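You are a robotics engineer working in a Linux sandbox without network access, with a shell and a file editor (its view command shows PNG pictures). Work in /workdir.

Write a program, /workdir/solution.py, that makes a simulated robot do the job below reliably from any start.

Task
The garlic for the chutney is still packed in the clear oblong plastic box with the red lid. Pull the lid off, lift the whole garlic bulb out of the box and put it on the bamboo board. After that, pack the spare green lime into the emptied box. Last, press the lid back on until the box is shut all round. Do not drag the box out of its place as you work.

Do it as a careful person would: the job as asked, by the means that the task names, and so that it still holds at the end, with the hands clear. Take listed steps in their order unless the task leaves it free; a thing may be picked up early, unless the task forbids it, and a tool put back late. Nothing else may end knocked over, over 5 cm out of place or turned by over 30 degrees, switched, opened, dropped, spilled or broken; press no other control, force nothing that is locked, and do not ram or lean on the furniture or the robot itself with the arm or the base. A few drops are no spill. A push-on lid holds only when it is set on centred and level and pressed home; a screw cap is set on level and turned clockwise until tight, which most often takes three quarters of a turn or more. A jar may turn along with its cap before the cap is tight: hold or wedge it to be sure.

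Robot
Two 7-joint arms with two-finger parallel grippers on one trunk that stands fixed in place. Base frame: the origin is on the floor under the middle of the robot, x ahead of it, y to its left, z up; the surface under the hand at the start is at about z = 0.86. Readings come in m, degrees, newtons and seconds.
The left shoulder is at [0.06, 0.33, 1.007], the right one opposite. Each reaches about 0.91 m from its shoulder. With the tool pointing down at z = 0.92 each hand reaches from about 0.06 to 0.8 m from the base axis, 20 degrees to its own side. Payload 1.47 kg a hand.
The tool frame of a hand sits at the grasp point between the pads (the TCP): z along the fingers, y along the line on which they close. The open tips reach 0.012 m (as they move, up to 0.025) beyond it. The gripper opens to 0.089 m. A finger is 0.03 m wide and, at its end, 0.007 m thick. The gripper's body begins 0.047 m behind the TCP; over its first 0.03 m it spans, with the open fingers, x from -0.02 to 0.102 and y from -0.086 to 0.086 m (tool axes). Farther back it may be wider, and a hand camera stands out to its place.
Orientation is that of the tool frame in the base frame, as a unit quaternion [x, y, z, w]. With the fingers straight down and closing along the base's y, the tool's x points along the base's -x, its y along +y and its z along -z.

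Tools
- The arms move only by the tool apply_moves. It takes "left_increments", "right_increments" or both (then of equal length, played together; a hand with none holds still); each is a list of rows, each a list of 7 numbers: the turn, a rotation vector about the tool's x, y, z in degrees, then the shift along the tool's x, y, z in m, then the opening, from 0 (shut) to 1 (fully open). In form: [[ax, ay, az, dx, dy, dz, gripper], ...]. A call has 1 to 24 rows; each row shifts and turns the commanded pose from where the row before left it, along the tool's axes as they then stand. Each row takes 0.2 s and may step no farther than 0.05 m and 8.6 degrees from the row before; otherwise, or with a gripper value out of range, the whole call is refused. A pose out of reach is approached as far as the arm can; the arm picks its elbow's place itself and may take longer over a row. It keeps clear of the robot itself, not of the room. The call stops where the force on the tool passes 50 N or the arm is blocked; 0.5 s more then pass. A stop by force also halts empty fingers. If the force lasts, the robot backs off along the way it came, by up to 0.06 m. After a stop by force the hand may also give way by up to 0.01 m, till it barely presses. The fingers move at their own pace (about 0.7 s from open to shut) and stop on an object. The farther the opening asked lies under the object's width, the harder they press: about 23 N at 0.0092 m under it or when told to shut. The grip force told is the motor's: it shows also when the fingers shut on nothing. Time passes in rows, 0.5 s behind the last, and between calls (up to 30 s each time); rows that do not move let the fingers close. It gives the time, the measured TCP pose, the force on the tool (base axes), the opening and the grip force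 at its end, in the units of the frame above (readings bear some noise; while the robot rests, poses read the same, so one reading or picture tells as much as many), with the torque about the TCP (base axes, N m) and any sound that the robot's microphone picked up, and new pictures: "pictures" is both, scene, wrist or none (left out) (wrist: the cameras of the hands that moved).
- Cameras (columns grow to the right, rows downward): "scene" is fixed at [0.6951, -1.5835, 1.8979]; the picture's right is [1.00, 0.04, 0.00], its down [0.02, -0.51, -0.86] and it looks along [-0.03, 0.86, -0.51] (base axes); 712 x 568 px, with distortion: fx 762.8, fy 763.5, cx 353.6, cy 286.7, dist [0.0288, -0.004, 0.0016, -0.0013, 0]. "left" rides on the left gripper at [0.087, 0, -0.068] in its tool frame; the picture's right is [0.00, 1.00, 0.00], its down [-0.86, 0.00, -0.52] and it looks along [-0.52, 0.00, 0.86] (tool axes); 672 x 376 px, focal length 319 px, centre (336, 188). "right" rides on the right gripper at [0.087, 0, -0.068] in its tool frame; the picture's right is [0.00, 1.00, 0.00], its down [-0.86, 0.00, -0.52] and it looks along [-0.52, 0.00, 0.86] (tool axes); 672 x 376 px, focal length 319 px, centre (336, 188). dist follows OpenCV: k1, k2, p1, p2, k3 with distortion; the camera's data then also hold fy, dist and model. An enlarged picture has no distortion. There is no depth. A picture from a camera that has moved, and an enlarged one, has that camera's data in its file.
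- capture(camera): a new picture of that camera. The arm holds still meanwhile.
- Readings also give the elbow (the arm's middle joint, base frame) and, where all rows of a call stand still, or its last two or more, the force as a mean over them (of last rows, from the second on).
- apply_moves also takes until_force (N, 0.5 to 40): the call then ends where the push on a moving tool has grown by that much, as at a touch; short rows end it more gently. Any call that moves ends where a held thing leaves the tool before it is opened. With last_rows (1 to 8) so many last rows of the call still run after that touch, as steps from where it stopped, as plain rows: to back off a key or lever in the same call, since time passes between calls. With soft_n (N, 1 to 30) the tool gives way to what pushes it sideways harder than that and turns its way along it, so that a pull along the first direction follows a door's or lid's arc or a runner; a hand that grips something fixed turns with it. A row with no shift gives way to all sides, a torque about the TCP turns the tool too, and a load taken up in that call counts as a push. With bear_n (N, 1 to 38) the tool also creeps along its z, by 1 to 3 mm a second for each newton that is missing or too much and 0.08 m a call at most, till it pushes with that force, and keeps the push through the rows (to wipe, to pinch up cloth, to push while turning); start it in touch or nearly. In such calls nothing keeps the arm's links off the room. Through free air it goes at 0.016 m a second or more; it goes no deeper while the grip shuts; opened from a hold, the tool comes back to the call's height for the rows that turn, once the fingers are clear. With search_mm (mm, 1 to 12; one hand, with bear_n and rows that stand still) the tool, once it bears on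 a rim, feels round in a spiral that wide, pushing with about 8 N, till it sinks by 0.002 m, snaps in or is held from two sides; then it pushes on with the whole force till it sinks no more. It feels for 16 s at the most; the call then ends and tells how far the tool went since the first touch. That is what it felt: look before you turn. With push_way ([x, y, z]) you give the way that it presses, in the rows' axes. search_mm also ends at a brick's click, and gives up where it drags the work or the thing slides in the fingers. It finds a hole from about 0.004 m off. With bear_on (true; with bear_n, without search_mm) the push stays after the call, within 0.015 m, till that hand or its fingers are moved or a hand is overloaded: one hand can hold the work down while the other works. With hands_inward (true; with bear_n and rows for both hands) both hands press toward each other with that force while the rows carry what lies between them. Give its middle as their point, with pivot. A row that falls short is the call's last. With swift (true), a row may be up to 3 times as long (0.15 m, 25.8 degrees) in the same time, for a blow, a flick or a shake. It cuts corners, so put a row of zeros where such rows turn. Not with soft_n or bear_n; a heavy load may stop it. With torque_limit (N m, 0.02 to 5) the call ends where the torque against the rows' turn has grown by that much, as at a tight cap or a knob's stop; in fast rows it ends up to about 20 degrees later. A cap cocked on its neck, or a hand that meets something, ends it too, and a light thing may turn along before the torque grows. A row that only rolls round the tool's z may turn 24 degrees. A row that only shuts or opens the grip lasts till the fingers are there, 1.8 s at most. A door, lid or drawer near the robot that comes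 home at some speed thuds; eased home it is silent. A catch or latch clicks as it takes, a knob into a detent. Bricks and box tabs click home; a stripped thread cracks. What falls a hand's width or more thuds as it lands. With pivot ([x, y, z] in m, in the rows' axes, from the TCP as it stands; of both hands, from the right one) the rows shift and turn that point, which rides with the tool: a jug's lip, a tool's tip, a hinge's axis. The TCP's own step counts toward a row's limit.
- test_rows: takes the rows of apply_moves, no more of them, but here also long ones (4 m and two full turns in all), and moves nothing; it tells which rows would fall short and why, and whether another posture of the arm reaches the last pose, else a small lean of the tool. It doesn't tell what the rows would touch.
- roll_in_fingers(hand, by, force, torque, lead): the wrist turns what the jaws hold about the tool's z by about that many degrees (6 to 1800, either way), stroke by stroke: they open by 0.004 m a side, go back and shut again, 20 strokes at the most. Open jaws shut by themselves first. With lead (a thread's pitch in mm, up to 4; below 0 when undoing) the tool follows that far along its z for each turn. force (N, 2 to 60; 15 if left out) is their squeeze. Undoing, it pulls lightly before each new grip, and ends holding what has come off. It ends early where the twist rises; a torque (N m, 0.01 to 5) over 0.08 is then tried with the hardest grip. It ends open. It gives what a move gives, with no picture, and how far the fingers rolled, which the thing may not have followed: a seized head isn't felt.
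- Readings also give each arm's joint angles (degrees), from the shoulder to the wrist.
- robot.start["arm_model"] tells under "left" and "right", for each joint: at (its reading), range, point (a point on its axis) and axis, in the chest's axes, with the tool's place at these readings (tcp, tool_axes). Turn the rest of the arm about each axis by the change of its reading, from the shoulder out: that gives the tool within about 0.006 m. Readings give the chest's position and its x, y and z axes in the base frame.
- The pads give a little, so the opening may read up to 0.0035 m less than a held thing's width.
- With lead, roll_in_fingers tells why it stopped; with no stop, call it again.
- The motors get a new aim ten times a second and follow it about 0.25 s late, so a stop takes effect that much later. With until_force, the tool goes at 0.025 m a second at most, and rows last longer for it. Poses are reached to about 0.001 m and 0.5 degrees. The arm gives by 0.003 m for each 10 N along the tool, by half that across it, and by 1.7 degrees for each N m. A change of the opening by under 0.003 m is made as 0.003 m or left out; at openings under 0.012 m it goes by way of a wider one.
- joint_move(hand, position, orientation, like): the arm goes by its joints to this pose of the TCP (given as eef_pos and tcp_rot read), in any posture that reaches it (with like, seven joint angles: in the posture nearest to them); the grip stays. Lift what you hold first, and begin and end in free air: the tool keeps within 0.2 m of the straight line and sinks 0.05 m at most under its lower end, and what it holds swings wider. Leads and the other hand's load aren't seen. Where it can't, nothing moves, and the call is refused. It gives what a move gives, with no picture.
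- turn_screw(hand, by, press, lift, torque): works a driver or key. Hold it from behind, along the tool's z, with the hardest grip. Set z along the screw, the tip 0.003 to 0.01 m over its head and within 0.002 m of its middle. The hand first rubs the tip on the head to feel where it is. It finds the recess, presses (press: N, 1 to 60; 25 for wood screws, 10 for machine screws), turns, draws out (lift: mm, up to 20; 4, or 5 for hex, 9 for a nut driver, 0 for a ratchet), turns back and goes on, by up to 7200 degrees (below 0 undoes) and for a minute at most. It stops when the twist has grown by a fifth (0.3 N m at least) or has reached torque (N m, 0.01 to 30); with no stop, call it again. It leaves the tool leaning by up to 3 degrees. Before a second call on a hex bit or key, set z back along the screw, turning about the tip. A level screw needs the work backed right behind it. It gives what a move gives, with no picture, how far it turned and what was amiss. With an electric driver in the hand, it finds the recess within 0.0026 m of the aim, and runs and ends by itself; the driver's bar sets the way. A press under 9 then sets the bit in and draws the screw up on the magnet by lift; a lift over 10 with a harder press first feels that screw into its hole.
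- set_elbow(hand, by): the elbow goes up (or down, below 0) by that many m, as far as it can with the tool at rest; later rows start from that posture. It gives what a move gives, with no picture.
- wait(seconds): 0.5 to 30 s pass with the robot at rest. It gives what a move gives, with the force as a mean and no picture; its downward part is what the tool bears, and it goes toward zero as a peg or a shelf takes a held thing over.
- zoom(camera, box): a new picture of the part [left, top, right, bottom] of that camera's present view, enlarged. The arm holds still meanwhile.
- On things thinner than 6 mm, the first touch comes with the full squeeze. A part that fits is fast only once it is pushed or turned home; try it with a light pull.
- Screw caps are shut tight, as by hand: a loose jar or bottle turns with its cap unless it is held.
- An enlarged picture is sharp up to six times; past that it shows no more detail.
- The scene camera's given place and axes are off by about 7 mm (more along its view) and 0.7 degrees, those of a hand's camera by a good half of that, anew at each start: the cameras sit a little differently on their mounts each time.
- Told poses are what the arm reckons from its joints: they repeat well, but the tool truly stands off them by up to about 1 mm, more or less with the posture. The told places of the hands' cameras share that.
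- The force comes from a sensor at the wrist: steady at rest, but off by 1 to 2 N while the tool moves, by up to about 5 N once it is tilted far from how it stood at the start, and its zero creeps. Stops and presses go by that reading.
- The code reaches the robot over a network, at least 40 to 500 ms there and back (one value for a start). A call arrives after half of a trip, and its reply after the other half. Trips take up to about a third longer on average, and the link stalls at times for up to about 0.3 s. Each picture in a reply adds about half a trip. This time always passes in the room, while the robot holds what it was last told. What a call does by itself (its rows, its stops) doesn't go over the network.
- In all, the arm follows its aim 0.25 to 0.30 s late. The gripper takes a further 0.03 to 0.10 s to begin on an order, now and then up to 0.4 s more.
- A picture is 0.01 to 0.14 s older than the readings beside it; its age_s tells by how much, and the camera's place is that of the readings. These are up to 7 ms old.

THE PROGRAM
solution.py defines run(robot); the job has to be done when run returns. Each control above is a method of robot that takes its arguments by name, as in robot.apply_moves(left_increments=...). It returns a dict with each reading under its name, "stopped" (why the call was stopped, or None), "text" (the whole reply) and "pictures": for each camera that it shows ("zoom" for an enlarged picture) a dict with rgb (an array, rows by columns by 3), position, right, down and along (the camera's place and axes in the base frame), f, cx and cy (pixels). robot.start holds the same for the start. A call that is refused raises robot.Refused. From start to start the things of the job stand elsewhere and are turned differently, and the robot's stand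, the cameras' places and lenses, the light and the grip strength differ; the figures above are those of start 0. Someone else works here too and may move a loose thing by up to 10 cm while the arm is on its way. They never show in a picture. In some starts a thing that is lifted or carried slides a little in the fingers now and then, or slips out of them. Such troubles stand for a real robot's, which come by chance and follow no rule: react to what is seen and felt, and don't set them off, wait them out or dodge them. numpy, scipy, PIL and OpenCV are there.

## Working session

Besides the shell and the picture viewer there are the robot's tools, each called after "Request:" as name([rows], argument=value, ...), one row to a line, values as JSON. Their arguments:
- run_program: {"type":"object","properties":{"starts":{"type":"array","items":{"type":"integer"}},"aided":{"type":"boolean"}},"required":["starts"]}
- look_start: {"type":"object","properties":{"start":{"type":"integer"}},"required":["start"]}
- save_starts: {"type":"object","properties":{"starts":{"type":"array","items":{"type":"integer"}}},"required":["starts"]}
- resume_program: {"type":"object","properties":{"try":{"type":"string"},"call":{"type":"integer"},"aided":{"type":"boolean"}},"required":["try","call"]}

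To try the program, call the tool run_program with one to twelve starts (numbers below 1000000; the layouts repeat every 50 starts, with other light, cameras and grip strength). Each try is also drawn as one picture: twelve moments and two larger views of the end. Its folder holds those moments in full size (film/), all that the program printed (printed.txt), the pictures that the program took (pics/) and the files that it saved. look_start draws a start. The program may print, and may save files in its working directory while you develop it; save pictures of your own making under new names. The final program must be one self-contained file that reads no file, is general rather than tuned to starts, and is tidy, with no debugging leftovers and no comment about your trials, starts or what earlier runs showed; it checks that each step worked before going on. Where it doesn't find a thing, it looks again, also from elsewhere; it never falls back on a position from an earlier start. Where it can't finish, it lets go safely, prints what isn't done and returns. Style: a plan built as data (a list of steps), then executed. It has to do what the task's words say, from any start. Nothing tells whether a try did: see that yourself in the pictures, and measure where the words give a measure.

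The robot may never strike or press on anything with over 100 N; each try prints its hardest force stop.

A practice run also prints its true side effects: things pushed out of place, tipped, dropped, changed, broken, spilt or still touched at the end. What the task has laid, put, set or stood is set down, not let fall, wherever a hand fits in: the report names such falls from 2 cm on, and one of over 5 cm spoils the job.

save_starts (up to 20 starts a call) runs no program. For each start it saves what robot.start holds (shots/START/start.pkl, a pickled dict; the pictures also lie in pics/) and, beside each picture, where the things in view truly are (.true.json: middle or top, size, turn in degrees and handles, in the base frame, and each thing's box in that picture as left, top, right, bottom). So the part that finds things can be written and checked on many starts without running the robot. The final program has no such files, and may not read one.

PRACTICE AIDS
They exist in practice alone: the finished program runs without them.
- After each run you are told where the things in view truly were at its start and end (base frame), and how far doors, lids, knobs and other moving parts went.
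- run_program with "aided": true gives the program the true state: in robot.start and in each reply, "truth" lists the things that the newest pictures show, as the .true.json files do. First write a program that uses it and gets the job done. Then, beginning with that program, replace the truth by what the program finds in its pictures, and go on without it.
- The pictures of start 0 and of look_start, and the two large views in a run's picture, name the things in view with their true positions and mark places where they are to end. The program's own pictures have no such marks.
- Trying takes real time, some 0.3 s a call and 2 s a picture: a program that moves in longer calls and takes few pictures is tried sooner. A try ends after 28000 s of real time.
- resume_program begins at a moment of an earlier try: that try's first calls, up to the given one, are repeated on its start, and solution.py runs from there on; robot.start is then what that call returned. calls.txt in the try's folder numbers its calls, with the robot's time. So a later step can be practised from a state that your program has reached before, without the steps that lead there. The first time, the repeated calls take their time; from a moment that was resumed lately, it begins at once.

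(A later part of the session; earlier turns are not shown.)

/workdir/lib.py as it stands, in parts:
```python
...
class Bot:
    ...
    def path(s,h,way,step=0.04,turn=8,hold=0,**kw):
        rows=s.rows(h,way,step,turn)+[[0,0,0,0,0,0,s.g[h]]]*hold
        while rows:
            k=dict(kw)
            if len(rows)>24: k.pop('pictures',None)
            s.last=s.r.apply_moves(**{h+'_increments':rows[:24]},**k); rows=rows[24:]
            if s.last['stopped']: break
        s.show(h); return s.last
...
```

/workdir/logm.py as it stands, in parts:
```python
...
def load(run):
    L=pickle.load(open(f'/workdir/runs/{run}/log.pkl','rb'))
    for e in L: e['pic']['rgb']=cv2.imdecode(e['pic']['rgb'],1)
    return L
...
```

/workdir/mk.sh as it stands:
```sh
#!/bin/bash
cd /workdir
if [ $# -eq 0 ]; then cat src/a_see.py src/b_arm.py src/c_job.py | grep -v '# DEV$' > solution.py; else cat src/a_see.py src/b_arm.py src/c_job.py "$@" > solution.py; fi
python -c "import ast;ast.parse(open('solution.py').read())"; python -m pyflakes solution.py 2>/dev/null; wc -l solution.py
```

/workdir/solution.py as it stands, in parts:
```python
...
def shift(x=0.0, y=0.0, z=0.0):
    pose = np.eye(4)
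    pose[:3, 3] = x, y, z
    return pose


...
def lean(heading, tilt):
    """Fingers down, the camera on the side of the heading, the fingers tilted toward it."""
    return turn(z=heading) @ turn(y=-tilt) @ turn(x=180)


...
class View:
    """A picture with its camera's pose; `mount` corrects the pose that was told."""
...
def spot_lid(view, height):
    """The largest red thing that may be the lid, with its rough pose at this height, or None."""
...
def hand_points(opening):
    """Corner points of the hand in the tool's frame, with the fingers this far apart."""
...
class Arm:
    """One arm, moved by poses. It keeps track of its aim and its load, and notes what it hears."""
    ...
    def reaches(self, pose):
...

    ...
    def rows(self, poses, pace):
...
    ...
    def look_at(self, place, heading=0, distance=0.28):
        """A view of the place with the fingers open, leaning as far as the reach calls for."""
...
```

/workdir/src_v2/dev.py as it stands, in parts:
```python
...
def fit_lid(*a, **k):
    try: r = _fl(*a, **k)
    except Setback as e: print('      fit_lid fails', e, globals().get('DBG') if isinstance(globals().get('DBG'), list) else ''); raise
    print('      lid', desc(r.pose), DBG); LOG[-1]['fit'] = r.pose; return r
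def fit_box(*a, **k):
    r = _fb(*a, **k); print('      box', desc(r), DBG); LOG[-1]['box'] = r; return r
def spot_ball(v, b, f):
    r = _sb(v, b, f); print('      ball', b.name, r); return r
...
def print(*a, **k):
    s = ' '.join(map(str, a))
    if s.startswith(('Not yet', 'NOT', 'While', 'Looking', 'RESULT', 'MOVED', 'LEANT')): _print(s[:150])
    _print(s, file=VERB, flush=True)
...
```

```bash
        share = level[y, x] / (level - beyond)[y, x]
        points.append(np.column_stack([x, y]) + np.outer(share, step))
    points = np.concatenate(points)
    if len(points) < 100:
        raise Setback("too little of the lid is in view")
    points = points[np.argsort(np.arctan2(*(points - outline.mean(axis=0)).T))]
    return points[::len(points) // 250 + 1]


def fit_lid(views, guess, spread, mount_spread=(0,) * 6):
    """Fits the lid's pose, and the camera's mount if asked, to its edge in all of the views.

    The spreads tell how far each may differ from what is assumed, as a shift and a turn.
    """
    def misses(x):
        body, mount = carry(guess @ nudge(x[:6]), LID_BODY), nudge(x[6:])
        return [outside(edge, view.pixels(body, mount)) for view, edge in zip(views, edges)]

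    def off_the_tabs(view, edge, x):
        pose, mount = guess @ nudge(x[:6]), nudge(x[6:])
        tabs = [view.pixels(carry(pose, LID_TAB * [side, 1, 1]), mount) for side in (1, -1)]
        return edge[np.min([outside(edge, tab) for tab in tabs], axis=0) > 3]

    edges = [lid_edge(view, guess) for view in views]
    x = best_fit(lambda x: np.concatenate(misses(x)), [*spread, *mount_spread])
    edges = [off_the_tabs(view, edge, x) for view, edge in zip(views, edges)]
    x = best_fit(lambda x: np.concatenate(misses(x)), [*spread, *mount_spread])
    global DBG; DBG = [round(float(np.median(abs(miss))), 2) for miss in misses(x)]  # DEV
    if not all(len(miss) > 30 and np.median(abs(miss)) < 0.85 for miss in misses(x)):
        raise Setback("the lid's outline does not fit; it may have moved")
    return LidFit(guess @ nudge(x[:6]), nudge(x[6:]))


def rim_points():
    """Evenly spaced points round the box's rim, and the way outward at each."""
    corners = ring(*RIM_HALF, RIM_CORNER, RIM_HEIGHT)
    corners = np.vstack([corners, corners[:1]])
    length = np.r_[0, np.cumsum(np.linalg.norm(np.diff(corners, axis=0), axis=1))]
    along = np.linspace(0, length[-1], 160, endpoint=False)
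    points = np.column_stack([np.interp(along, length, column) for column in corners.T])
    outward = np.cross(np.roll(points, -1, axis=0) - np.roll(points, 1, axis=0), [0, 0, 1])
    return points, outward / np.linalg.norm(outward, axis=1, keepdims=True)


def fit_box(view, guess):
    """The open box's pose, from its rim: a pale band against the counter. None if not seen."""
    def blue(poses, offset, stride):
        line = (points + offset * outward)[::stride]
        return view.colours(line @ poses[:, :3, :3].swapaxes(1, 2) + poses[:, None, :3, 3])[..., 2]

    def contrast(poses, pale=-0.001, dull=0.001, stride=1):
        """For each pose, how clearly the picture is paler at one offset from the rim's edge."""
        pale, dull = blue(poses, pale, stride), blue(poses, dull, stride)
        return np.mean(np.tanh(np.log(pale / dull) / 0.1) * (np.minimum(pale, dull) > dark), axis=1)

    def band(poses, stride=1):
        return contrast(poses, -0.002, 0.003, stride) + contrast(poses, -0.002, -0.009, stride) / 2

    def search(around, reach, cell, angles, score):
        steps = grid_steps(reach, cell)
        offsets = np.array([shift(x, y) for x in steps for y in steps])
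        poses = np.array([around @ offsets @ turn(z=angle) for angle in angles])
        scores = np.array([score(some) for some in poses])
        return poses.reshape(-1, 4, 4)[scores.argmax()], scores.max()

    points, outward = rim_points()
    dark = 0.45 * view.grey()[2]
    for reach, angle, stride in ((0.012, 6, 1), (0.12, 42, 4)):
        box, _ = search(guess, reach, 0.003, grid_steps(angle, 3), lambda some: band(some, stride))
        box, clearness = search(box, 0.003, 0.001, grid_steps(2, 1), band)
        global DBG; DBG = round(float(clearness), 2)  # DEV
        if clearness > 0.6:
            return search(box, 0.0015, 0.00025, grid_steps(1, 0.25), contrast)[0]
    return None
EOF
cat > src/b_arm.py <<'EOF'


# ---------------------------------------------------------------- moving

CRUISE = COUNTER + 0.13         # height of an empty hand on its way
CLEAR = COUNTER + 0.074         # and of the lowest point of a load
LENS = shift(0.087, 0, -0.068) @ turn(y=-31) @ turn(z=90)      # the camera in the tool's frame
WRIST = (0.076, 0.247)          # how far the wrist lies beside and behind the tool's point
ARM_LENGTH = 0.635              # from the shoulder to the wrist
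REST = {"left": (0.53, 0.29, COUNTER + 0.25),                  # stretched, the elbow off the wall
        "right": (0.45, -0.36, COUNTER + 0.25)}
REST_POSTURE = np.array([5, 0, 0, 90, 0, 90, 5])               # left arm, elbow up
HOLD_POSTURE = np.array([55, 15, 10, 140, -105, 70, 155])      # left arm, hand nearly level

Load = namedtuple("Load", "taken_at hang")      # hang: how far it reaches under the tool


def hand_points(opening):
    """Corner points of the hand in the tool's frame, with the fingers this far apart."""
    profile = ((0, 0.016), (0.01, 0.016), (0.002, -0.01), (0.022, -0.01), (0.035, -0.03))
    forward = 0.18 * (0.08 - opening)           # the fingers swing forward as they shut
    finger = [[x, opening / 2 + y, z + forward] for x in (-0.016, 0.016) for y, z in profile]
    body = [[x, y, -0.047] for x in (-0.02, 0.102) for y in (0, 0.086)] + [[-0.057, 0.03, -0.089]]
    half = np.vstack([finger, body])
    return np.vstack([half, half * [1, -1, 1]])


class Arm:
    """One arm, moved by poses. It keeps track of its aim and its load, and notes what it hears."""

    def __init__(self, robot, name, sounds):
        self.robot, self.name, self.sounds = robot, name, sounds
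        self.side = 1 if name == "left" else -1
        self.shoulder = np.array([0.06, 0.33 * self.side, 1.007])
        self.reply = robot.start
        self.aim = self.pose()
        self.grip = 1.0
        self.mount = np.eye(4)
        self.load = None

    def pose(self):
        pose = shift(*self.reply[f"{self.name}_eef_pos"])
        pose[:3, :3] = Rotation.from_quat(self.reply[f"{self.name}_tcp_rot"]).as_matrix()
        return pose

    def width(self):
        return self.reply[f"{self.name}_width"]

    def reaches(self, pose):
        """Whether the wrist comes within the arm's length of the shoulder."""
        x, y, z = carry(np.linalg.inv(pose), self.shoulder)
        return np.hypot(np.hypot(x, y) - WRIST[0], z + WRIST[1]) < ARM_LENGTH

    def call(self, control, **arguments):
        try:
            self.reply = control(**arguments)
        except self.robot.Refused as refusal:
            raise Setback(f"the {self.name} arm refused: {refusal}") from None
        for line in self.reply["text"].splitlines():
            if line.startswith("heard"):
                self.sounds += re.findall("snap|pop", line)

    def rows(self, poses, pace):
        """The increments that lead straight through the poses, no longer than `pace` each."""
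        rows, last = [], self.aim
        for pose in poses:
            distance, angle = gap(last, pose)
            count = int(np.ceil(max(distance / pace, angle / 8) - 1e-3))
            if count:
                step, last = between(last, pose), pose
                spin, slide = turn_of(step) / count, place_of(step) / count
                for _ in range(count):
                    rows.append([*spin.tolist(), *slide.tolist(), self.grip])
                    slide = slide @ turn(*spin)[:3, :3]
        return rows

    def move(self, *poses, grip=None, pace=0.04, rest=0, touch=None, slack=0.01):
        """Goes through the poses and stands for `rest` rows; it may fall short by `slack`.

        With `touch`, tells whether a push of that force ended the move.
        """
        self.grip = self.grip if grip is None else float(grip)
        goal, short = poses[-1] if poses else self.aim, False
        rows = self.rows(poses, pace) + [[0.0] * 6 + [self.grip]] * rest
        options = {"until_force": touch} if touch else {}
        for first in range(0, len(rows), 24):
            self.call(self.robot.apply_moves,
                      **{f"{self.name}_increments": rows[first:first + 24]}, **options)
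            stopped, short = self.reply["stopped"], "out of reach" in self.reply["text"]
            if stopped or short:
                self.aim = self.pose()
            if stopped and "left the tool" in stopped:
                self.load = None
                raise Setback(f"the load slipped out of the {self.name} hand")
            if stopped and touch and "force" in stopped:
                return True
            if stopped or (short and gap(self.aim, goal)[0] > slack):
                raise Setback(f"the {self.name} hand fell short: {stopped or 'out of reach'}")
        if rows and not short:
            self.aim = goal
        return False

    def feel(self, pose, force=2.5, pace=0.003):
        """Goes slowly toward the pose and tells whether something was touched on the way."""
        return self.move(pose, pace=pace, touch=force)

    def raised(self, pose):
        """The pose, brought up to where hand and load clear what is on the counter."""
        height = CLEAR + self.load.hang if self.load else CRUISE
        return shift(z=max(0, height - pose[2, 3])) @ pose

    def travel(self, pose, grip=None, rest=0):
        """Goes up to a clear height, across, and down to the pose."""
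        way = [self.raised(self.aim), self.raised(pose)]
        if abs(heading_of(self.aim) - heading_of(pose)) > 150:      # turn by way of straight ahead
            way.insert(1, shift(*(place_of(way[0]) + place_of(way[1])) / 2) @ lean(0, 15))
        self.move(*way, pose, grip=grip, pace=0.025 if self.load else 0.04, rest=rest)

    def swing(self, pose, posture):
        """Goes by the joints, to arrive in the posture nearest to the one given."""
        self.call(self.robot.joint_move, hand=self.name, position=place_of(pose).tolist(),
                  orientation=Rotation.from_matrix(pose[:3, :3]).as_quat().tolist(),
                  like=[float(angle) for angle in posture])
        self.aim = self.pose()
        if gap(self.aim, pose)[0] > 0.01:
            raise Setback(f"the {self.name} arm did not get there")

    def park(self):
        """Goes to rest high up on its own side."""
        home = shift(*REST[self.name]) @ lean(0, 0)
        if gap(self.aim, home)[0] > 0.02:
            self.move(shift(z=max(0, CRUISE + 0.05 - self.aim[2, 3])) @ self.aim, slack=0.05)
            self.swing(home, REST_POSTURE * [self.side, 1, self.side, 1, self.side, 1, self.side])

    def view(self):
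        return View(self.robot.capture(camera=self.name)["pictures"][self.name], self.mount)

    def look_at(self, place, heading=0, distance=0.28):
        """A view of the place with the fingers open, leaning as far as the reach calls for."""
        away = (place - self.shoulder) * [1, 1, 0]
        reach = np.linalg.norm(away)
        attitude = lean(heading, 5 if heading else np.clip((reach - 0.38) * 115, -5, 45))
        sight = carry(attitude @ LENS, [0, -0.12 * distance, distance])     # above the fingertips
        for angle in (0, 8, 16, 24):
            pose = hinge(place, np.cross(away / reach, [0, 0, 1]), angle)
            pose = pose @ shift(*(place - sight)) @ attitude
            if self.reaches(pose):
                self.travel(pose, grip=1, rest=2)
                return self.view()
        raise Setback(f"the {self.name} hand can't look there")

    def grasp(self, narrowest, widest):
        """Shuts the fingers and makes sure that something of the right width is between them."""
        self.move(grip=0, rest=3)
        if not narrowest < self.width() < widest:
            raise Setback(f"the {self.name} hand shut to {self.width():.3f} m")

    def release(self, back=0.1):
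        """Opens the fingers a little, and draws them back."""
        self.load = None
        self.move(grip=min(1, (1.25 * self.width() + 0.007) / FULL_OPENING), rest=3)
        self.move(self.aim @ shift(z=-back), pace=0.02, rest=2, slack=back / 2)

    def set_down(self, pose, early=0.02):
        """Lowers the load till it rests, which it should with the hand at this pose; lets go."""
        self.travel(self.raised(shift(z=0.015) @ pose))
        touched = self.feel(shift(z=-0.02) @ pose, pace=0.004)
        if not touched or self.aim[2, 3] > pose[2, 3] + early:
            raise Setback("the load did not come to rest at the height expected")
        self.release()

    def let_go(self):
        """Puts any load back where it came from, and takes the hand out of the way."""
        if self.load:
            self.set_down(self.load.taken_at, early=0.04)
        elif self.aim[2, 3] < CRUISE - 0.005:
            if self.width() < 0.005:            # shut on nothing: don't sweep what is under them
                self.move(self.aim @ shift(z=-0.006))
            self.release(back=0.06)
        self.park()
EOF
cat > src/c_job.py <<'EOF'


# ---------------------------------------------------------------- the job

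SEAT = shift(z=LID_SHUT)        # the shut lid in the box's frame, which lies on the counter
LID_OUTLINE = ring(*LID_HALF, LID_CORNER)
LID_PLAY = 0.0005               # between the lid and the box's rim, on each side
LEVEL = 2.6                     # a lid that is tilted by less lies level
PINCH = (0.0425, 0.0285)        # the tool beside and over the lid's middle, pinching its raised rim
PINCH_OPENING = 0.036
CELL = 0.005                    # of the maps of the counter and the board
LOOKOUTS = ((0, 0), (-0.03, 0.27), (0.2, 0.03), (0, -0.22), (0.17, 0.27), (0.2, -0.22),
            (-0.12, 0.1))       # round the box; the views of them cover the work area


class Job:
    """The steps of the job, their checks, and what has been seen so far."""

    def __init__(self, robot):
        self.robot = robot
        self.sounds = ["snap"]          # the lid snaps on and pops off; it is on at first
        self.left, self.right = Arm(robot, "left", self.sounds), Arm(robot, "right", self.sounds)
        self.box = self.lid = None      # poses
        self.board = None               # outline
        self.seen = {}                  # where to look first for each thing
        self.holding_box = False
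        self.retries = 0                # of the present step; each one looks from elsewhere
        self.bumps = 0                  # grasps that met something; the next one comes another way

    # -- finding things

    def alone(self, arm):
        """This arm, with the other one out of its way."""
        (self.right if arm is self.left else self.left).park()
        return arm

    def arm_for(self, place):
        return self.alone(self.left if place[1] > self.seen["box"][1] - 0.12 else self.right)

    def search(self, name, spot):
        """Looks for a thing from one lookout after another, beginning near where it was seen."""
        last = self.seen.get(name, self.seen["box"])
        lookouts = [self.seen["box"] * [1, 1, 0] + [x, y, COUNTER] for x, y in LOOKOUTS]
        for place in sorted(lookouts, key=lambda place: np.linalg.norm(place - last)):
            try:
                found = spot(self.arm_for(place).look_at(place, distance=0.34))
            except Setback as setback:
                print(f"Looking for the {name}: {setback}")
                continue
            if found is not None:
                return found
        raise Setback(f"the {name} was not found")

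    def floor_at(self, place):
        """The height of what a thing at this place would lie on."""
        if self.box is not None and self.inside_box(place):
            return COUNTER + BOX_FLOOR
        if self.board is not None and outside(place, self.board) < 0:
            return COUNTER + BOARD_THICKNESS
        if self.lid is not None and self.lid[2, 3] < COUNTER + 0.025:
            if outside(place, carry(self.lid, LID_OUTLINE)) < 0:
                return self.lid[2, 3] + 0.004
        return COUNTER

    def beyond_box(self, places):
        """How far the places lie outside the outline of the shut box."""
        return outside(places, carry(self.box, LID_OUTLINE))

    def inside_box(self, place):
        return self.beyond_box(place) < -0.01

    def away_from_box(self, place, within):
        """The level way off the box, for a place beside it and this near its rim; else zeros."""
        local, core = carry(np.linalg.inv(self.box), place)[:2], np.subtract(RIM_HALF, RIM_CORNER)
        way = self.box[:3, :2] @ (local - np.clip(local, -core, core))
        distance = np.linalg.norm(way)
        return way / distance if 0.01 < distance - RIM_CORNER < within else np.zeros(3)

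    def spot(self, view, ball):
        place = spot_ball(view, ball, self.floor_at)
        if place is not None:
            self.seen[ball.name] = place
        return place

    def find_ball(self, ball):
        return self.search(ball.name, lambda view: self.spot(view, ball))

    def sight_lid(self, arm):
        """A view of the whole lid from this arm, and the lid's rough pose."""
        for _ in range(3):
            place = self.seen["lid"]
            view = self.alone(arm).look_at(place, distance=0.25)
            spotted = spot_lid(view, place[2])
            if spotted is None:
                spotted = self.search("lid", lambda view: spot_lid(view, place[2]))
            self.seen["lid"] = place_of(spotted.pose)
            if np.linalg.norm(self.seen["lid"] - place) < 0.025:
                return view, spotted.pose
        raise Setback("the lid does not stay in view")

    def locate_lid(self):
        """Finds how the lid lies, from two sides. Gives the arm that looked and is to handle it."""
        arm = self.left if self.seen["lid"][1] > self.seen["box"][1] + 0.05 else self.right
        view, guess = self.sight_lid(arm)
        side = -1 if guess[1, 3] < self.seen["box"][1] - 0.05 else 1      # not across the box
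        heading = side * (70, 50, 90)[self.retries % 3]
        views = [view, arm.look_at(place_of(guess), heading, distance=0.22)]
        lid = fit_lid(views, guess, [0.02, 0.02, 0.03, 15, 15, 10]).pose
        if tilt_of(lid) < LEVEL:
            guess = shift(z=lid[2, 3] - guess[2, 3]) @ guess
            lid = fit_lid(views, guess, [0.02, 0.02, 0.01, 0, 0, 10]).pose
        self.note_lid(lid)
        return arm

    def note_lid(self, pose):
        self.lid, self.seen["lid"] = pose, place_of(pose)

    def note_box(self, pose):
        """Takes note of the box's pose, and tells whether that is far from what it was."""
        moved = self.box is not None and gap(pose, self.box)[0] > 0.008
        self.box, self.seen["box"] = pose, place_of(pose)
        return moved

    def find_box(self):
        return self.search("box", lambda view: fit_box(view, self.box))

    def locate_box(self, view):
        """Finds the open box in this view, or else wherever it is."""
        box = fit_box(view, self.box)
        self.note_box(self.find_box() if box is None else box)

    def aim_at_box(self, arm, viewpoint):
        """With a load in hand, measures the open box from a pose in its frame, and follows it."""
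        for _ in range(3):
            arm.travel(self.box @ viewpoint, rest=2)
            box = fit_box(arm.view(), self.box)
            if box is None:
                arm.let_go()
                self.note_box(self.find_box())
                break
            if not self.note_box(box):
                return
        raise Setback("the box was not where it had been")

    def board_spot(self, view):
        """The nearest spot on the board that is well away from its edge and from what is on it."""
        top = shift(*self.seen["board"][:2], COUNTER + BOARD_THICKNESS)
        places, colours = view.from_above(top, 0.45, CELL)
        bamboo = is_bamboo(colours)
        outline = max(patches(bamboo), key=cv2.contourArea, default=None)
        if outline is None or cv2.contourArea(outline) * CELL ** 2 < 0.02:
            return None
        self.board = places[outline[:, 1], outline[:, 0]]
        inward = -outside(places, self.board)
        clutter = ndimage.binary_opening(~bamboo & (inward > 0.01))
        room = ndimage.distance_transform_edt(~clutter) * CELL if clutter.any() else np.inf
        for needed in (0.11, 0.09, 0.07):
            spots = places[(inward > 0.055) & (room > needed)]
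            if len(spots):
                return spots[np.linalg.norm(spots - self.left.shoulder, axis=1).argmin()]
        return None

    def free_spot(self, arm, wish, half_length, half_width):
        """The pose nearest to the wish at which a rectangle of this size lies on bare counter."""
        view = self.alone(arm).look_at(place_of(wish), distance=0.34)
        places, colours = view.from_above(wish, 0.25, CELL)
        bare = is_bare(colours, view.grey()) & (self.beyond_box(places) > 0.03)
        size = (2 * round(half_width / CELL) + 1, 2 * round(half_length / CELL) + 1)
        spots = places[ndimage.minimum_filter(bare, size, mode="constant")]
        if not len(spots):
            raise Setback("no free spot on the counter was found")
        spot = spots[np.linalg.norm(spots - place_of(wish), axis=1).argmin()]
        return shift(*(spot - place_of(wish))) @ wish

    def glance(self):
        """Takes from the first pictures where to look; a blind search begins in the middle."""
        views = [View(picture) for picture in self.robot.start["pictures"].values()]
        spotted = [spot for view in views if (spot := spot_lid(view, COUNTER + LID_SHUT))]
        best = min(spotted, key=lambda spot: abs(spot.area - LID_AREA), default=None)
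        middle = np.append(WORK_AREA.mean(axis=0), COUNTER + LID_SHUT)
        self.seen["box"] = self.seen["lid"] = place_of(best.pose) if best else middle
        for view in views:
            self.spot(view, LIME)

    def survey(self):
        """Finds the box by its lid, and from views all round it how each camera really sits."""
        if not self.seen:
            self.glance()
        self.left.park()
        self.right.park()
        for arm in (self.right, self.left):
            arm.mount = np.eye(4)
            view, guess = self.sight_lid(arm)
            views = [view] + [arm.look_at(place_of(guess), heading, 0.2) for heading in (80, -80)]
            fit = fit_lid(views, guess, [0.02, 0.02, 0, 0, 0, 5], [0.004] * 3 + [0.4] * 3)
            arm.mount = fit.mount
            self.note_lid(fit.pose)
            self.note_box(fit.pose @ np.linalg.inv(SEAT))

    def cameras_agree(self):
        """Whether the corrections of both cameras are no greater than a mount can call for."""
        return all(np.linalg.norm(place_of(arm.mount)) < 0.02 for arm in (self.left, self.right))

    # -- the garlic and the lime

    def grasps(self, arm, ball, place):
        """Tool poses that take the ball at this place, the most promising first."""
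        if self.inside_box(place):
            # The fingers close along the box, and stay near its middle to clear the walls.
            x, y, _ = carry(np.linalg.inv(self.box), place)
            return [self.box @ shift(np.clip(x, -limit, limit), np.clip(y, -0.012, 0.012), 0.029)
                    @ lean(90, 0) for limit in (0.022, 0.012, 0.03)]
        middle = shift(*place[:2], self.floor_at(place) + 0.024)
        sideways = abs(place[1] - self.box[1, 3])
        if sideways > 0.28:
            # Far to the side a wall may be near: reach out, with the hand's bulk toward the box.
            heading = np.interp(sideways, (0.42, 0.46), (72, 90))
            ways = [(heading, 40), (heading - 15, 45), (heading + 15, 45)]
        else:
            ways = [(heading, tilt) for tilt in (0, 20, 35) for heading in range(90, -61, -30)]
        poses = [middle @ lean(heading * arm.side, tilt)
                 @ shift(aside, 0, -np.interp(tilt, (0, 40), (0.005, 0.007)))
                 for aside in (0, 0.007, -0.007) for heading, tilt in ways]
        poses = [pose for pose in poses if arm.reaches(pose) and arm.reaches(pose @ shift(z=-0.1))]
        if not poses:
            raise Setback(f"the {ball.name} is out of reach")
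        lid = carry(self.lid, LID_OUTLINE)
        return sorted(poses, key=lambda pose: -min(self.clearance(pose, 0.08, lid), 0.008))

    def clearance(self, pose, opening, *rims):
        """How far the hand, coming to the pose, stays from the box, the board and other rims."""
        points = np.concatenate([carry(pose @ shift(z=-back), hand_points(opening))
                                 for back in (0, 0.015, 0.03)])
        blocks = [(rim, rim[:, 2].max() + 0.009) for rim in rims]
        blocks.append((carry(self.box, ring(*RIM_HALF, RIM_CORNER)), COUNTER + RIM_HEIGHT))
        if self.board is not None:
            blocks.append((self.board, COUNTER + BOARD_THICKNESS))
        return min(np.maximum(outside(points, outline), 2 * (points[:, 2] - top)).min()
                   for outline, top in blocks)

    def come_to_ball(self, ball, place):
        """Stops short of the ball, following it if it has moved. Gives arm, grasp and place."""
        for _ in range(4):
            arm = self.arm_for(place)
            choices = self.grasps(arm, ball, place)
            first = choices[self.bumps % len(choices)]
            arm.travel(first @ shift(z=-0.1), grip=0.9, rest=2)
            view, before = arm.view(), place
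            if self.inside_box(place):
                self.locate_box(view)
            place = self.spot(view, ball)
            if place is None:
                place = self.find_ball(ball)
            elif np.linalg.norm(place - before) < 0.012:
                choices = self.grasps(arm, ball, place)
                choices = choices[self.bumps % len(choices):]
                return arm, min(choices, key=lambda pose: gap(pose, first)[1] // 5), place
        raise Setback(f"the {ball.name} does not stay in one place")

    def take(self, ball, place):
        """Picks the ball up and lifts it clear. Gives the arm that holds it."""
        arm, grasp, place = self.come_to_ball(ball, place)
        arm.move(grasp @ shift(z=-0.065))
        if arm.feel(grasp, force=3.5, pace=0.005) and gap(arm.aim, grasp)[0] > 0.008:
            self.bumps += 1
            raise Setback(f"the fingers met something on their way to the {ball.name}")
        arm.grasp(0.035, 0.068)
        arm.load, self.bumps = Load(arm.aim, 0.036), 0
        rise = arm.raised(arm.aim)[2, 3] - arm.aim[2, 3]
        away = self.away_from_box(place, 0.06)
        way = 0.4 * away + [0, 0, 1] if away.any() else arm.aim[:3, 2] / arm.aim[2, 2]
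        arm.move(shift(*rise * way) @ arm.aim, pace=0.015)
        return arm

    def lay(self, arm, ball, spot):
        """Sets the ball down on this spot, the hand leaning no more than the reach needs."""
        x, y, _ = spot - arm.shoulder
        for tilt in range(0, 50, 5):
            pose = shift(*spot) @ shift(z=0.028) @ lean(np.degrees(np.arctan2(y, x)), tilt)
            if arm.reaches(arm.raised(pose)) and arm.reaches(pose @ shift(z=-0.1)):
                arm.set_down(pose)
                self.seen[ball.name] = place_of(pose)
                return
        raise Setback(f"the spot for the {ball.name} is out of reach")

    def unpack_garlic(self):
        self.seen.setdefault("board", carry(self.box, [0.2, 0, 0]))     # look beyond the box first
        spot = self.seen["board"] = self.search("board", self.board_spot)
        self.note_box(self.find_box())
        self.lay(self.take(GARLIC, self.find_ball(GARLIC)), GARLIC, spot)

    def garlic_is_on_board(self):
        def with_board(view):
            self.board_spot(view)
            return self.spot(view, GARLIC)
        return outside(self.search("garlic", with_board), self.board) < -0.025

    def pack_lime(self):
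        arm = self.take(LIME, self.find_ball(LIME))
        self.aim_at_box(arm, shift(y=-0.01, z=0.125) @ lean(90, 0))
        arm.set_down(self.box @ shift(z=BOX_FLOOR + 0.028) @ lean(90, 0))
        self.seen["lime"] = place_of(self.box)

    def lime_is_in_box(self):
        def with_box(view):
            self.locate_box(view)
            return self.spot(view, LIME)
        return self.inside_box(self.search("lime", with_box))

    # -- the lid

    def clear_way(self):
        """Moves the lime aside if it lies where the hand has to go to hold the box."""
        place = self.find_ball(LIME)
        x, y, _ = carry(np.linalg.inv(self.box), place)
        if -0.35 < x < 0.03 and abs(y) < 0.125:
            spot = self.free_spot(self.left, self.box @ shift(-0.04, 0.21), 0.06, 0.05)
            self.lay(self.take(LIME, place), LIME, place_of(spot))

    def hold_box(self):
        """Takes the near end of the box in the left hand, below the lid."""
        def before_box(distance, height):
            return self.box @ shift(-distance, 0, height) @ lean(0, 68)

        arm, self.holding_box = self.alone(self.left), True
        arm.swing(before_box(0.14, 0.14), HOLD_POSTURE)
        arm.move(before_box(0.14, 0.1), grip=1, rest=2)
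        lid = fit_lid([arm.view()], self.box @ SEAT, [0.01, 0.01, 0, 0, 0, 5]).pose
        if self.note_box(lid @ np.linalg.inv(SEAT)):
            raise Setback("the box has moved")
        if arm.move(before_box(0.115, 0.028), before_box(0.058, 0.0255), pace=0.005, touch=4):
            raise Setback("the left hand met something on its way to the box")
        arm.grasp(0.07, 0.085)

    def release_box(self):
        if self.holding_box:
            arm = self.left
            arm.move(grip=1, rest=3)
            x, _, z = place_of(between(self.box, arm.aim))
            back = shift(*self.box[:3, 0] * min(0, -0.125 - x)) @ arm.aim
            arm.move(back, shift(z=max(0, 0.16 - z)) @ back, pace=0.02)
            self.holding_box = False
            arm.park()

    @staticmethod
    def pinch(side, along=0.0):
        """The tool's pose on the lid when it pinches the rim of its left (1) or right (-1) side."""
        return shift(along, side * PINCH[0], PINCH[1]) @ lean(0, 0)

    def room_for(self, arm, pinch):
        """How much room the hand has for this pinch; below 0 if it has none or can't reach."""
        pose = self.lid @ pinch
        if not arm.reaches(pose @ shift(z=-0.03)):
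            return -1
        over_counter = carry(pose, hand_points(PINCH_OPENING))[:, 2].min() - COUNTER
        return min(self.clearance(pose, PINCH_OPENING), over_counter)

    def come_to_lid(self, arm, grasp, grip):
        """Stops just short of a pose on the lid, and gives the lid's pose as seen from there."""
        arm.travel(self.lid @ grasp @ shift(z=-0.03), grip=grip, rest=3)
        lid = fit_lid([arm.view()], self.lid, [0.01, 0.01, 0.0005, 0.2, 0.2, 5]).pose
        if gap(lid, self.lid)[0] > 0.008:
            raise Setback("the lid has moved")
        return lid

    def take_lid(self, arm, pinch):
        """Pinches the lid and lifts it. Gives the lid's pose in the tool's frame."""
        lid = self.come_to_lid(arm, pinch, grip=PINCH_OPENING / FULL_OPENING)
        heard = len(self.sounds)
        arm.move(lid @ pinch @ shift(z=-0.008), pace=0.02)
        if not arm.feel(lid @ pinch @ shift(z=0.008), force=2, pace=0.002):
            raise Setback("the lid was not felt")
        arm.move(arm.aim @ shift(z=-0.0008))
        arm.grasp(0.008, 0.017)
        if "snap" in self.sounds[heard:] and not self.holding_box:
            raise Setback("the lid has snapped onto the box")
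        arm.load, held = Load(arm.aim, 0.048), between(arm.pose(), lid)
        away = self.away_from_box(place_of(lid), 0.07)
        arm.move(shift(*0.015 * away) @ shift(z=0.024) @ arm.aim, pace=0.002)
        return self.lid_in_hand(arm, held)

    @staticmethod
    def lid_in_hand(arm, held):
        """Where the lid sits in the tool's frame now."""
        tool = arm.pose()
        lid = fit_lid([arm.view()], tool @ held, [0.004, 0.002, 0.001, 2, 3, 1]).pose
        if gap(lid, tool @ held)[0] > 0.012:
            raise Setback("the lid did not come along")
        return between(tool, lid)

    def lid_spot(self, arm):
        spot = self.free_spot(arm, self.box @ shift(-0.025, 0.155 * arm.side), 0.1, 0.062)
        return spot @ shift(z=LID_LYING)

    def lay_lid(self, arm, spot, held):
        self.note_lid(spot)
        arm.set_down(spot @ np.linalg.inv(held))

    def move_lid_aside(self, arm):
        """Takes a loose lid by the side where there is more room, and lays it beside the box."""
        spot = self.lid_spot(arm)
        pinch = max(self.pinch(-arm.side), self.pinch(arm.side),
                    key=lambda pinch: self.room_for(arm, pinch))
        self.lay_lid(arm, spot, self.take_lid(arm, pinch))

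    @staticmethod
    def is_seated(lid):
        return abs(lid[2, 3] - COUNTER - LID_SHUT) < 0.0033 and tilt_of(lid) < LEVEL

    def lies_aside(self, lid):
        low = lid[2, 3] < COUNTER + LID_LYING + 0.006 and tilt_of(lid) < 8
        return low and self.beyond_box(carry(lid, LID_OUTLINE)).min() > 0.003

    def open_box(self):
        arm = self.locate_lid()
        if self.is_seated(self.lid):
            self.note_box(shift(*self.lid[:2, 3], COUNTER) @ turn(z=heading_of(self.lid)))
            spot = self.lid_spot(self.right)
            self.clear_way()
            self.hold_box()
            self.lay_lid(self.right, spot, self.take_lid(self.right, self.pinch(-1, -0.035)))
            self.release_box()
        elif not self.lies_aside(self.lid):
            self.move_lid_aside(arm)

    def lid_is_aside(self):
        self.locate_lid()
        return self.lies_aside(self.lid)

    def set_lid_on(self):
        """Takes the lid by the side away from the arm, and sets it centred and level on the box."""
        arm = self.locate_lid()
        if self.is_seated(self.lid):
            return
        if self.room_for(arm, self.pinch(-arm.side)) < 0.004:
            self.move_lid_aside(arm)
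            arm = self.locate_lid()
        held = self.take_lid(arm, self.pinch(-arm.side))
        for _ in range(3):
            self.aim_at_box(arm, shift(0, 0.085 * arm.side, 0.125) @ lean(0, 0))
            self.note_lid(self.box @ SEAT)
            arm.travel(self.lid @ shift(z=0.033) @ np.linalg.inv(held), rest=2)
            held = self.lid_in_hand(arm, held)
            if self.work_lid_on(arm, held):
                arm.release(back=0.04)
                return
        raise Setback("the lid caught on the rim")

    def work_lid_on(self, arm, held):
        """Gets first the lid's end tabs, then its skirt over the rim. Tells whether nothing caught.

        Each time one side is dipped outside the rim and drawn snug against it, which takes the
        light box along by a hair; the other side then clears the rim as the lid comes level.
        """
        def tool(aside, height, slant):
            dipped = shift(z=height) @ hinge(edge, np.cross([0, 0, 1], outward), slant)
            return self.lid @ shift(*aside * outward) @ dipped @ np.linalg.inv(held)

        clear, snug = 0.003, -0.002
        for outward, edge, above, height, slant in (
                (np.array([-1, 0, 0]), [-0.082, 0, -0.014], 0.026, 0.0145, 3.2),
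                (np.array([0, -arm.side, 0]), [0, -0.046 * arm.side, -0.005], 0.0135, 0.0055, 5.5)):
            arm.move(tool(clear, above, slant), pace=0.004)
            if arm.feel(tool(clear, height, slant), force=3, pace=0.0015):
                return False
            arm.move(tool(snug, height, slant), pace=0.001)
            arm.move(*[tool(snug, height, slant * share) for share in (0.75, 0.5, 0.25, 0)], rest=1)
            self.note_lid(self.lid @ shift(*(snug + LID_PLAY) * outward))
        return True

    def lid_is_seated(self):
        self.locate_lid()
        return self.is_seated(self.lid)

    def press_lid(self):
        """Presses on the middle of the lid with the shut fingers, in one firm stroke."""
        arm = self.alone(self.right)
        lid = self.come_to_lid(arm, self.pinch(0), grip=0)
        touch = shift(*lid[:2, 3], COUNTER + LID_SHUT + PINCH[1]) @ lean(heading_of(lid), 0)
        arm.move(shift(z=0.004) @ touch, pace=0.013)
        arm.move(shift(z=-0.021) @ touch, pace=0.02, rest=3)
        arm.move(shift(z=0.05) @ touch, pace=0.02, slack=0.025)

    def box_is_shut(self):
        return self.lid_is_seated() and self.sounds[-1] == "snap"

    def withdraw(self):
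        """Lets go of everything, safely, and takes both hands out of the way."""
        for action in (self.right.let_go, self.release_box, self.left.let_go):
            for _ in range(3):
                try:
                    action()
                    break
                except Setback as setback:
                    print(f"While letting go: {setback}")


# ---------------------------------------------------------------- the plan

Step = namedtuple("Step", "words action check back")       # back: steps to go back on a failure
PLAN = [
    Step("find the box", Job.survey, Job.cameras_agree, back=0),
    Step("pull the lid off", Job.open_box, Job.lid_is_aside, back=0),
    Step("put the garlic on the board", Job.unpack_garlic, Job.garlic_is_on_board, back=0),
    Step("pack the lime into the box", Job.pack_lime, Job.lime_is_in_box, back=0),
    Step("set the lid on the box", Job.set_lid_on, Job.lid_is_seated, back=0),
    Step("press the lid home", Job.press_lid, Job.box_is_shut, back=1),
]
TRIES = 10      # for each step


def carry_out(job, step):
    """Does one step and tells whether its check then holds."""
    try:
        step.action(job)
        if step.check(job):
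            print(f"Done: {step.words}")
            return True
        print(f"Not yet done: {step.words} (the check does not hold)")
    except (Setback, ValueError, cv2.error) as setback:     # the latter two: an unusable picture
        print(f"Not yet done: {step.words} ({setback})")
        job.withdraw()
    return False


def run(robot):
    job, index, failures = Job(robot), 0, [0] * len(PLAN)
    while index < len(PLAN) and max(failures) < TRIES:
        job.retries = failures[index]
        if carry_out(job, PLAN[index]):
            index += 1
        else:
            failures[index] += 1
            index -= PLAN[index].back
    job.withdraw()
    for step in PLAN[index:]:
        print(f"NOT DONE: {step.words}")
EOF
./mk.sh && awk 'length>100{print FILENAME": "FNR": "length}' solution.py
cat src_v2/a_see.py src_v2/b_arm.py src_v2/c_job.py > /tmp/old_sol.py; cp solution.py /tmp/new_sol.py; cat logm.py
```

```text
1076 solution.py
import pickle,sys,cv2,numpy as np
def load(run):
    L=pickle.load(open(f'/workdir/runs/{run}/log.pkl','rb'))
    for e in L: e['pic']['rgb']=cv2.imdecode(e['pic']['rgb'],1)
    return L
def sheet(ims,cols,scale=1,out='/workdir/m.png',labels=None):
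    ims=[cv2.resize(np.ascontiguousarray(i),None,fx=scale,fy=scale,interpolation=cv2.INTER_AREA if scale<1 else cv2.INTER_CUBIC) for i in ims]
    w=max(i.shape[1] for i in ims);h=max(i.shape[0] for i in ims);rows=(len(ims)+cols-1)//cols
    W=np.zeros((h*rows,w*cols,3),np.uint8)
    for k,i in enumerate(ims):
        if i.ndim==2: i=np.dstack([i]*3)
        i=i.copy()
        if labels: cv2.putText(i,str(labels[k]),(3,14),0,0.45,(255,255,0),1)
        W[k//cols*h:k//cols*h+i.shape[0],k%cols*w:k%cols*w+i.shape[1]]=i
    cv2.imwrite(out,W[...,::-1])
if __name__=='__main__':
    L=load(sys.argv[1]); L=[e for e in L if len(sys.argv)<3 or e['tag'] in sys.argv[2:]]
    sheet([e['pic']['rgb'] for e in L],5,0.55,labels=[e['tag']+' '+e['cam'] for e in L])
```

```bash
cd /workdir && cat > reg.py <<'EOF'
import sys; sys.path.insert(0,'/tmp')
import old_sol as O, new_sol as N, numpy as np
from logm import load
worst={}
def up(k,v): worst[k]=max(worst.get(k,0),v)
n=0
for run in ['024_start0','024_start15','020_start72']:
    for e in load(run):
        if e['cam']=='scene': continue
        m=e.get('mount',np.eye(4))
        vo,vn=O.View(e['pic'],m),N.View(e['pic'],m)
        for bo,bn in ((O.LIME,N.LIME),(O.GARLIC,N.GARLIC)):
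            a,b=O.spot_ball(vo,bo,lambda p:0.86),N.spot_ball(vn,bn,lambda p:0.86)
            assert (a is None)==(b is None)
            if a is not None: up('ball',abs(a-b).max()); n+=1
        a,b=O.spot_lid(vo,0.9),N.spot_lid(vn,0.9)
        assert (a is None)==(b is None)
        if a: up('spot',abs(a.pose-b.pose).max())
        if e.get('box') is not None:
            g=O.shift(0.004,0.003)@e['box']
            a,b=O.fit_box(vo,g),N.fit_box(vn,g); up('box',abs(a-b).max()); n+=1
        if e.get('fit') is not None:
            try: a=O.fit_lid([vo],e['fit'],[0.01,0.01,0.0005,0.2,0.2,5]).pose
            except O.Setback: continue
            b=N.fit_lid([vn],e['fit'],[0.01,0.01,0.0005,0.2,0.2,5]).pose; up('lid',abs(a-b).max()); n+=1
print(n,worst, abs(O.hand_points(0.05)-N.hand_points(0.05)).max(), abs(O.LID_BODY-N.LID_BODY).max())
import pickle
class R: start=pickle.load(open('shots/0/start.pkl','rb'))
rng=np.random.default_rng(0)
for name in ('left','right'):
    ao,an=O.Arm(R,name,[]),N.Arm(R,name,[])
    bad=0
    for i in range(2000):
        p=O.shift(*rng.uniform([0.2,-0.5,0.9],[0.9,0.5,1.2]))@O.lean(rng.uniform(-90,90),rng.uniform(0,50))
        bad+=ao.reaches(p)!=an.reaches(p)
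        if i<50: assert np.allclose(ao.rows([p,p,p@O.shift(z=.1)],0.03),an.rows([p,p,p@O.shift(z=.1)],0.03))
    got=[]
    for a in (ao,an):
        l=[]; a.travel=lambda pose,**k:l.append(pose); a.view=lambda:0
        for pl in ([0.5,0,0.9],[0.7,0.1,0.86],[0.4,-0.2,0.9]):
            for h in (0,80,-80):
                try: a.look_at(np.array(pl),h)
                except Exception as ex: l.append(np.zeros((4,4)))
        got.append(np.array(l))
    print(name,bad,abs(got[0]-got[1]).max())
EOF
python reg.py; python -m pyflakes solution.py; ./mk.sh src/dev.py
```

```text
136 {'ball': 0, 'spot': 0, 'lid': np.float64(1.8588464101298996e-12), 'box': 0} 0.0 6.938893903907228e-18
left 0 0.0
right 0 0.0
1153 solution.py
python3.13: No module named pyflakes
```

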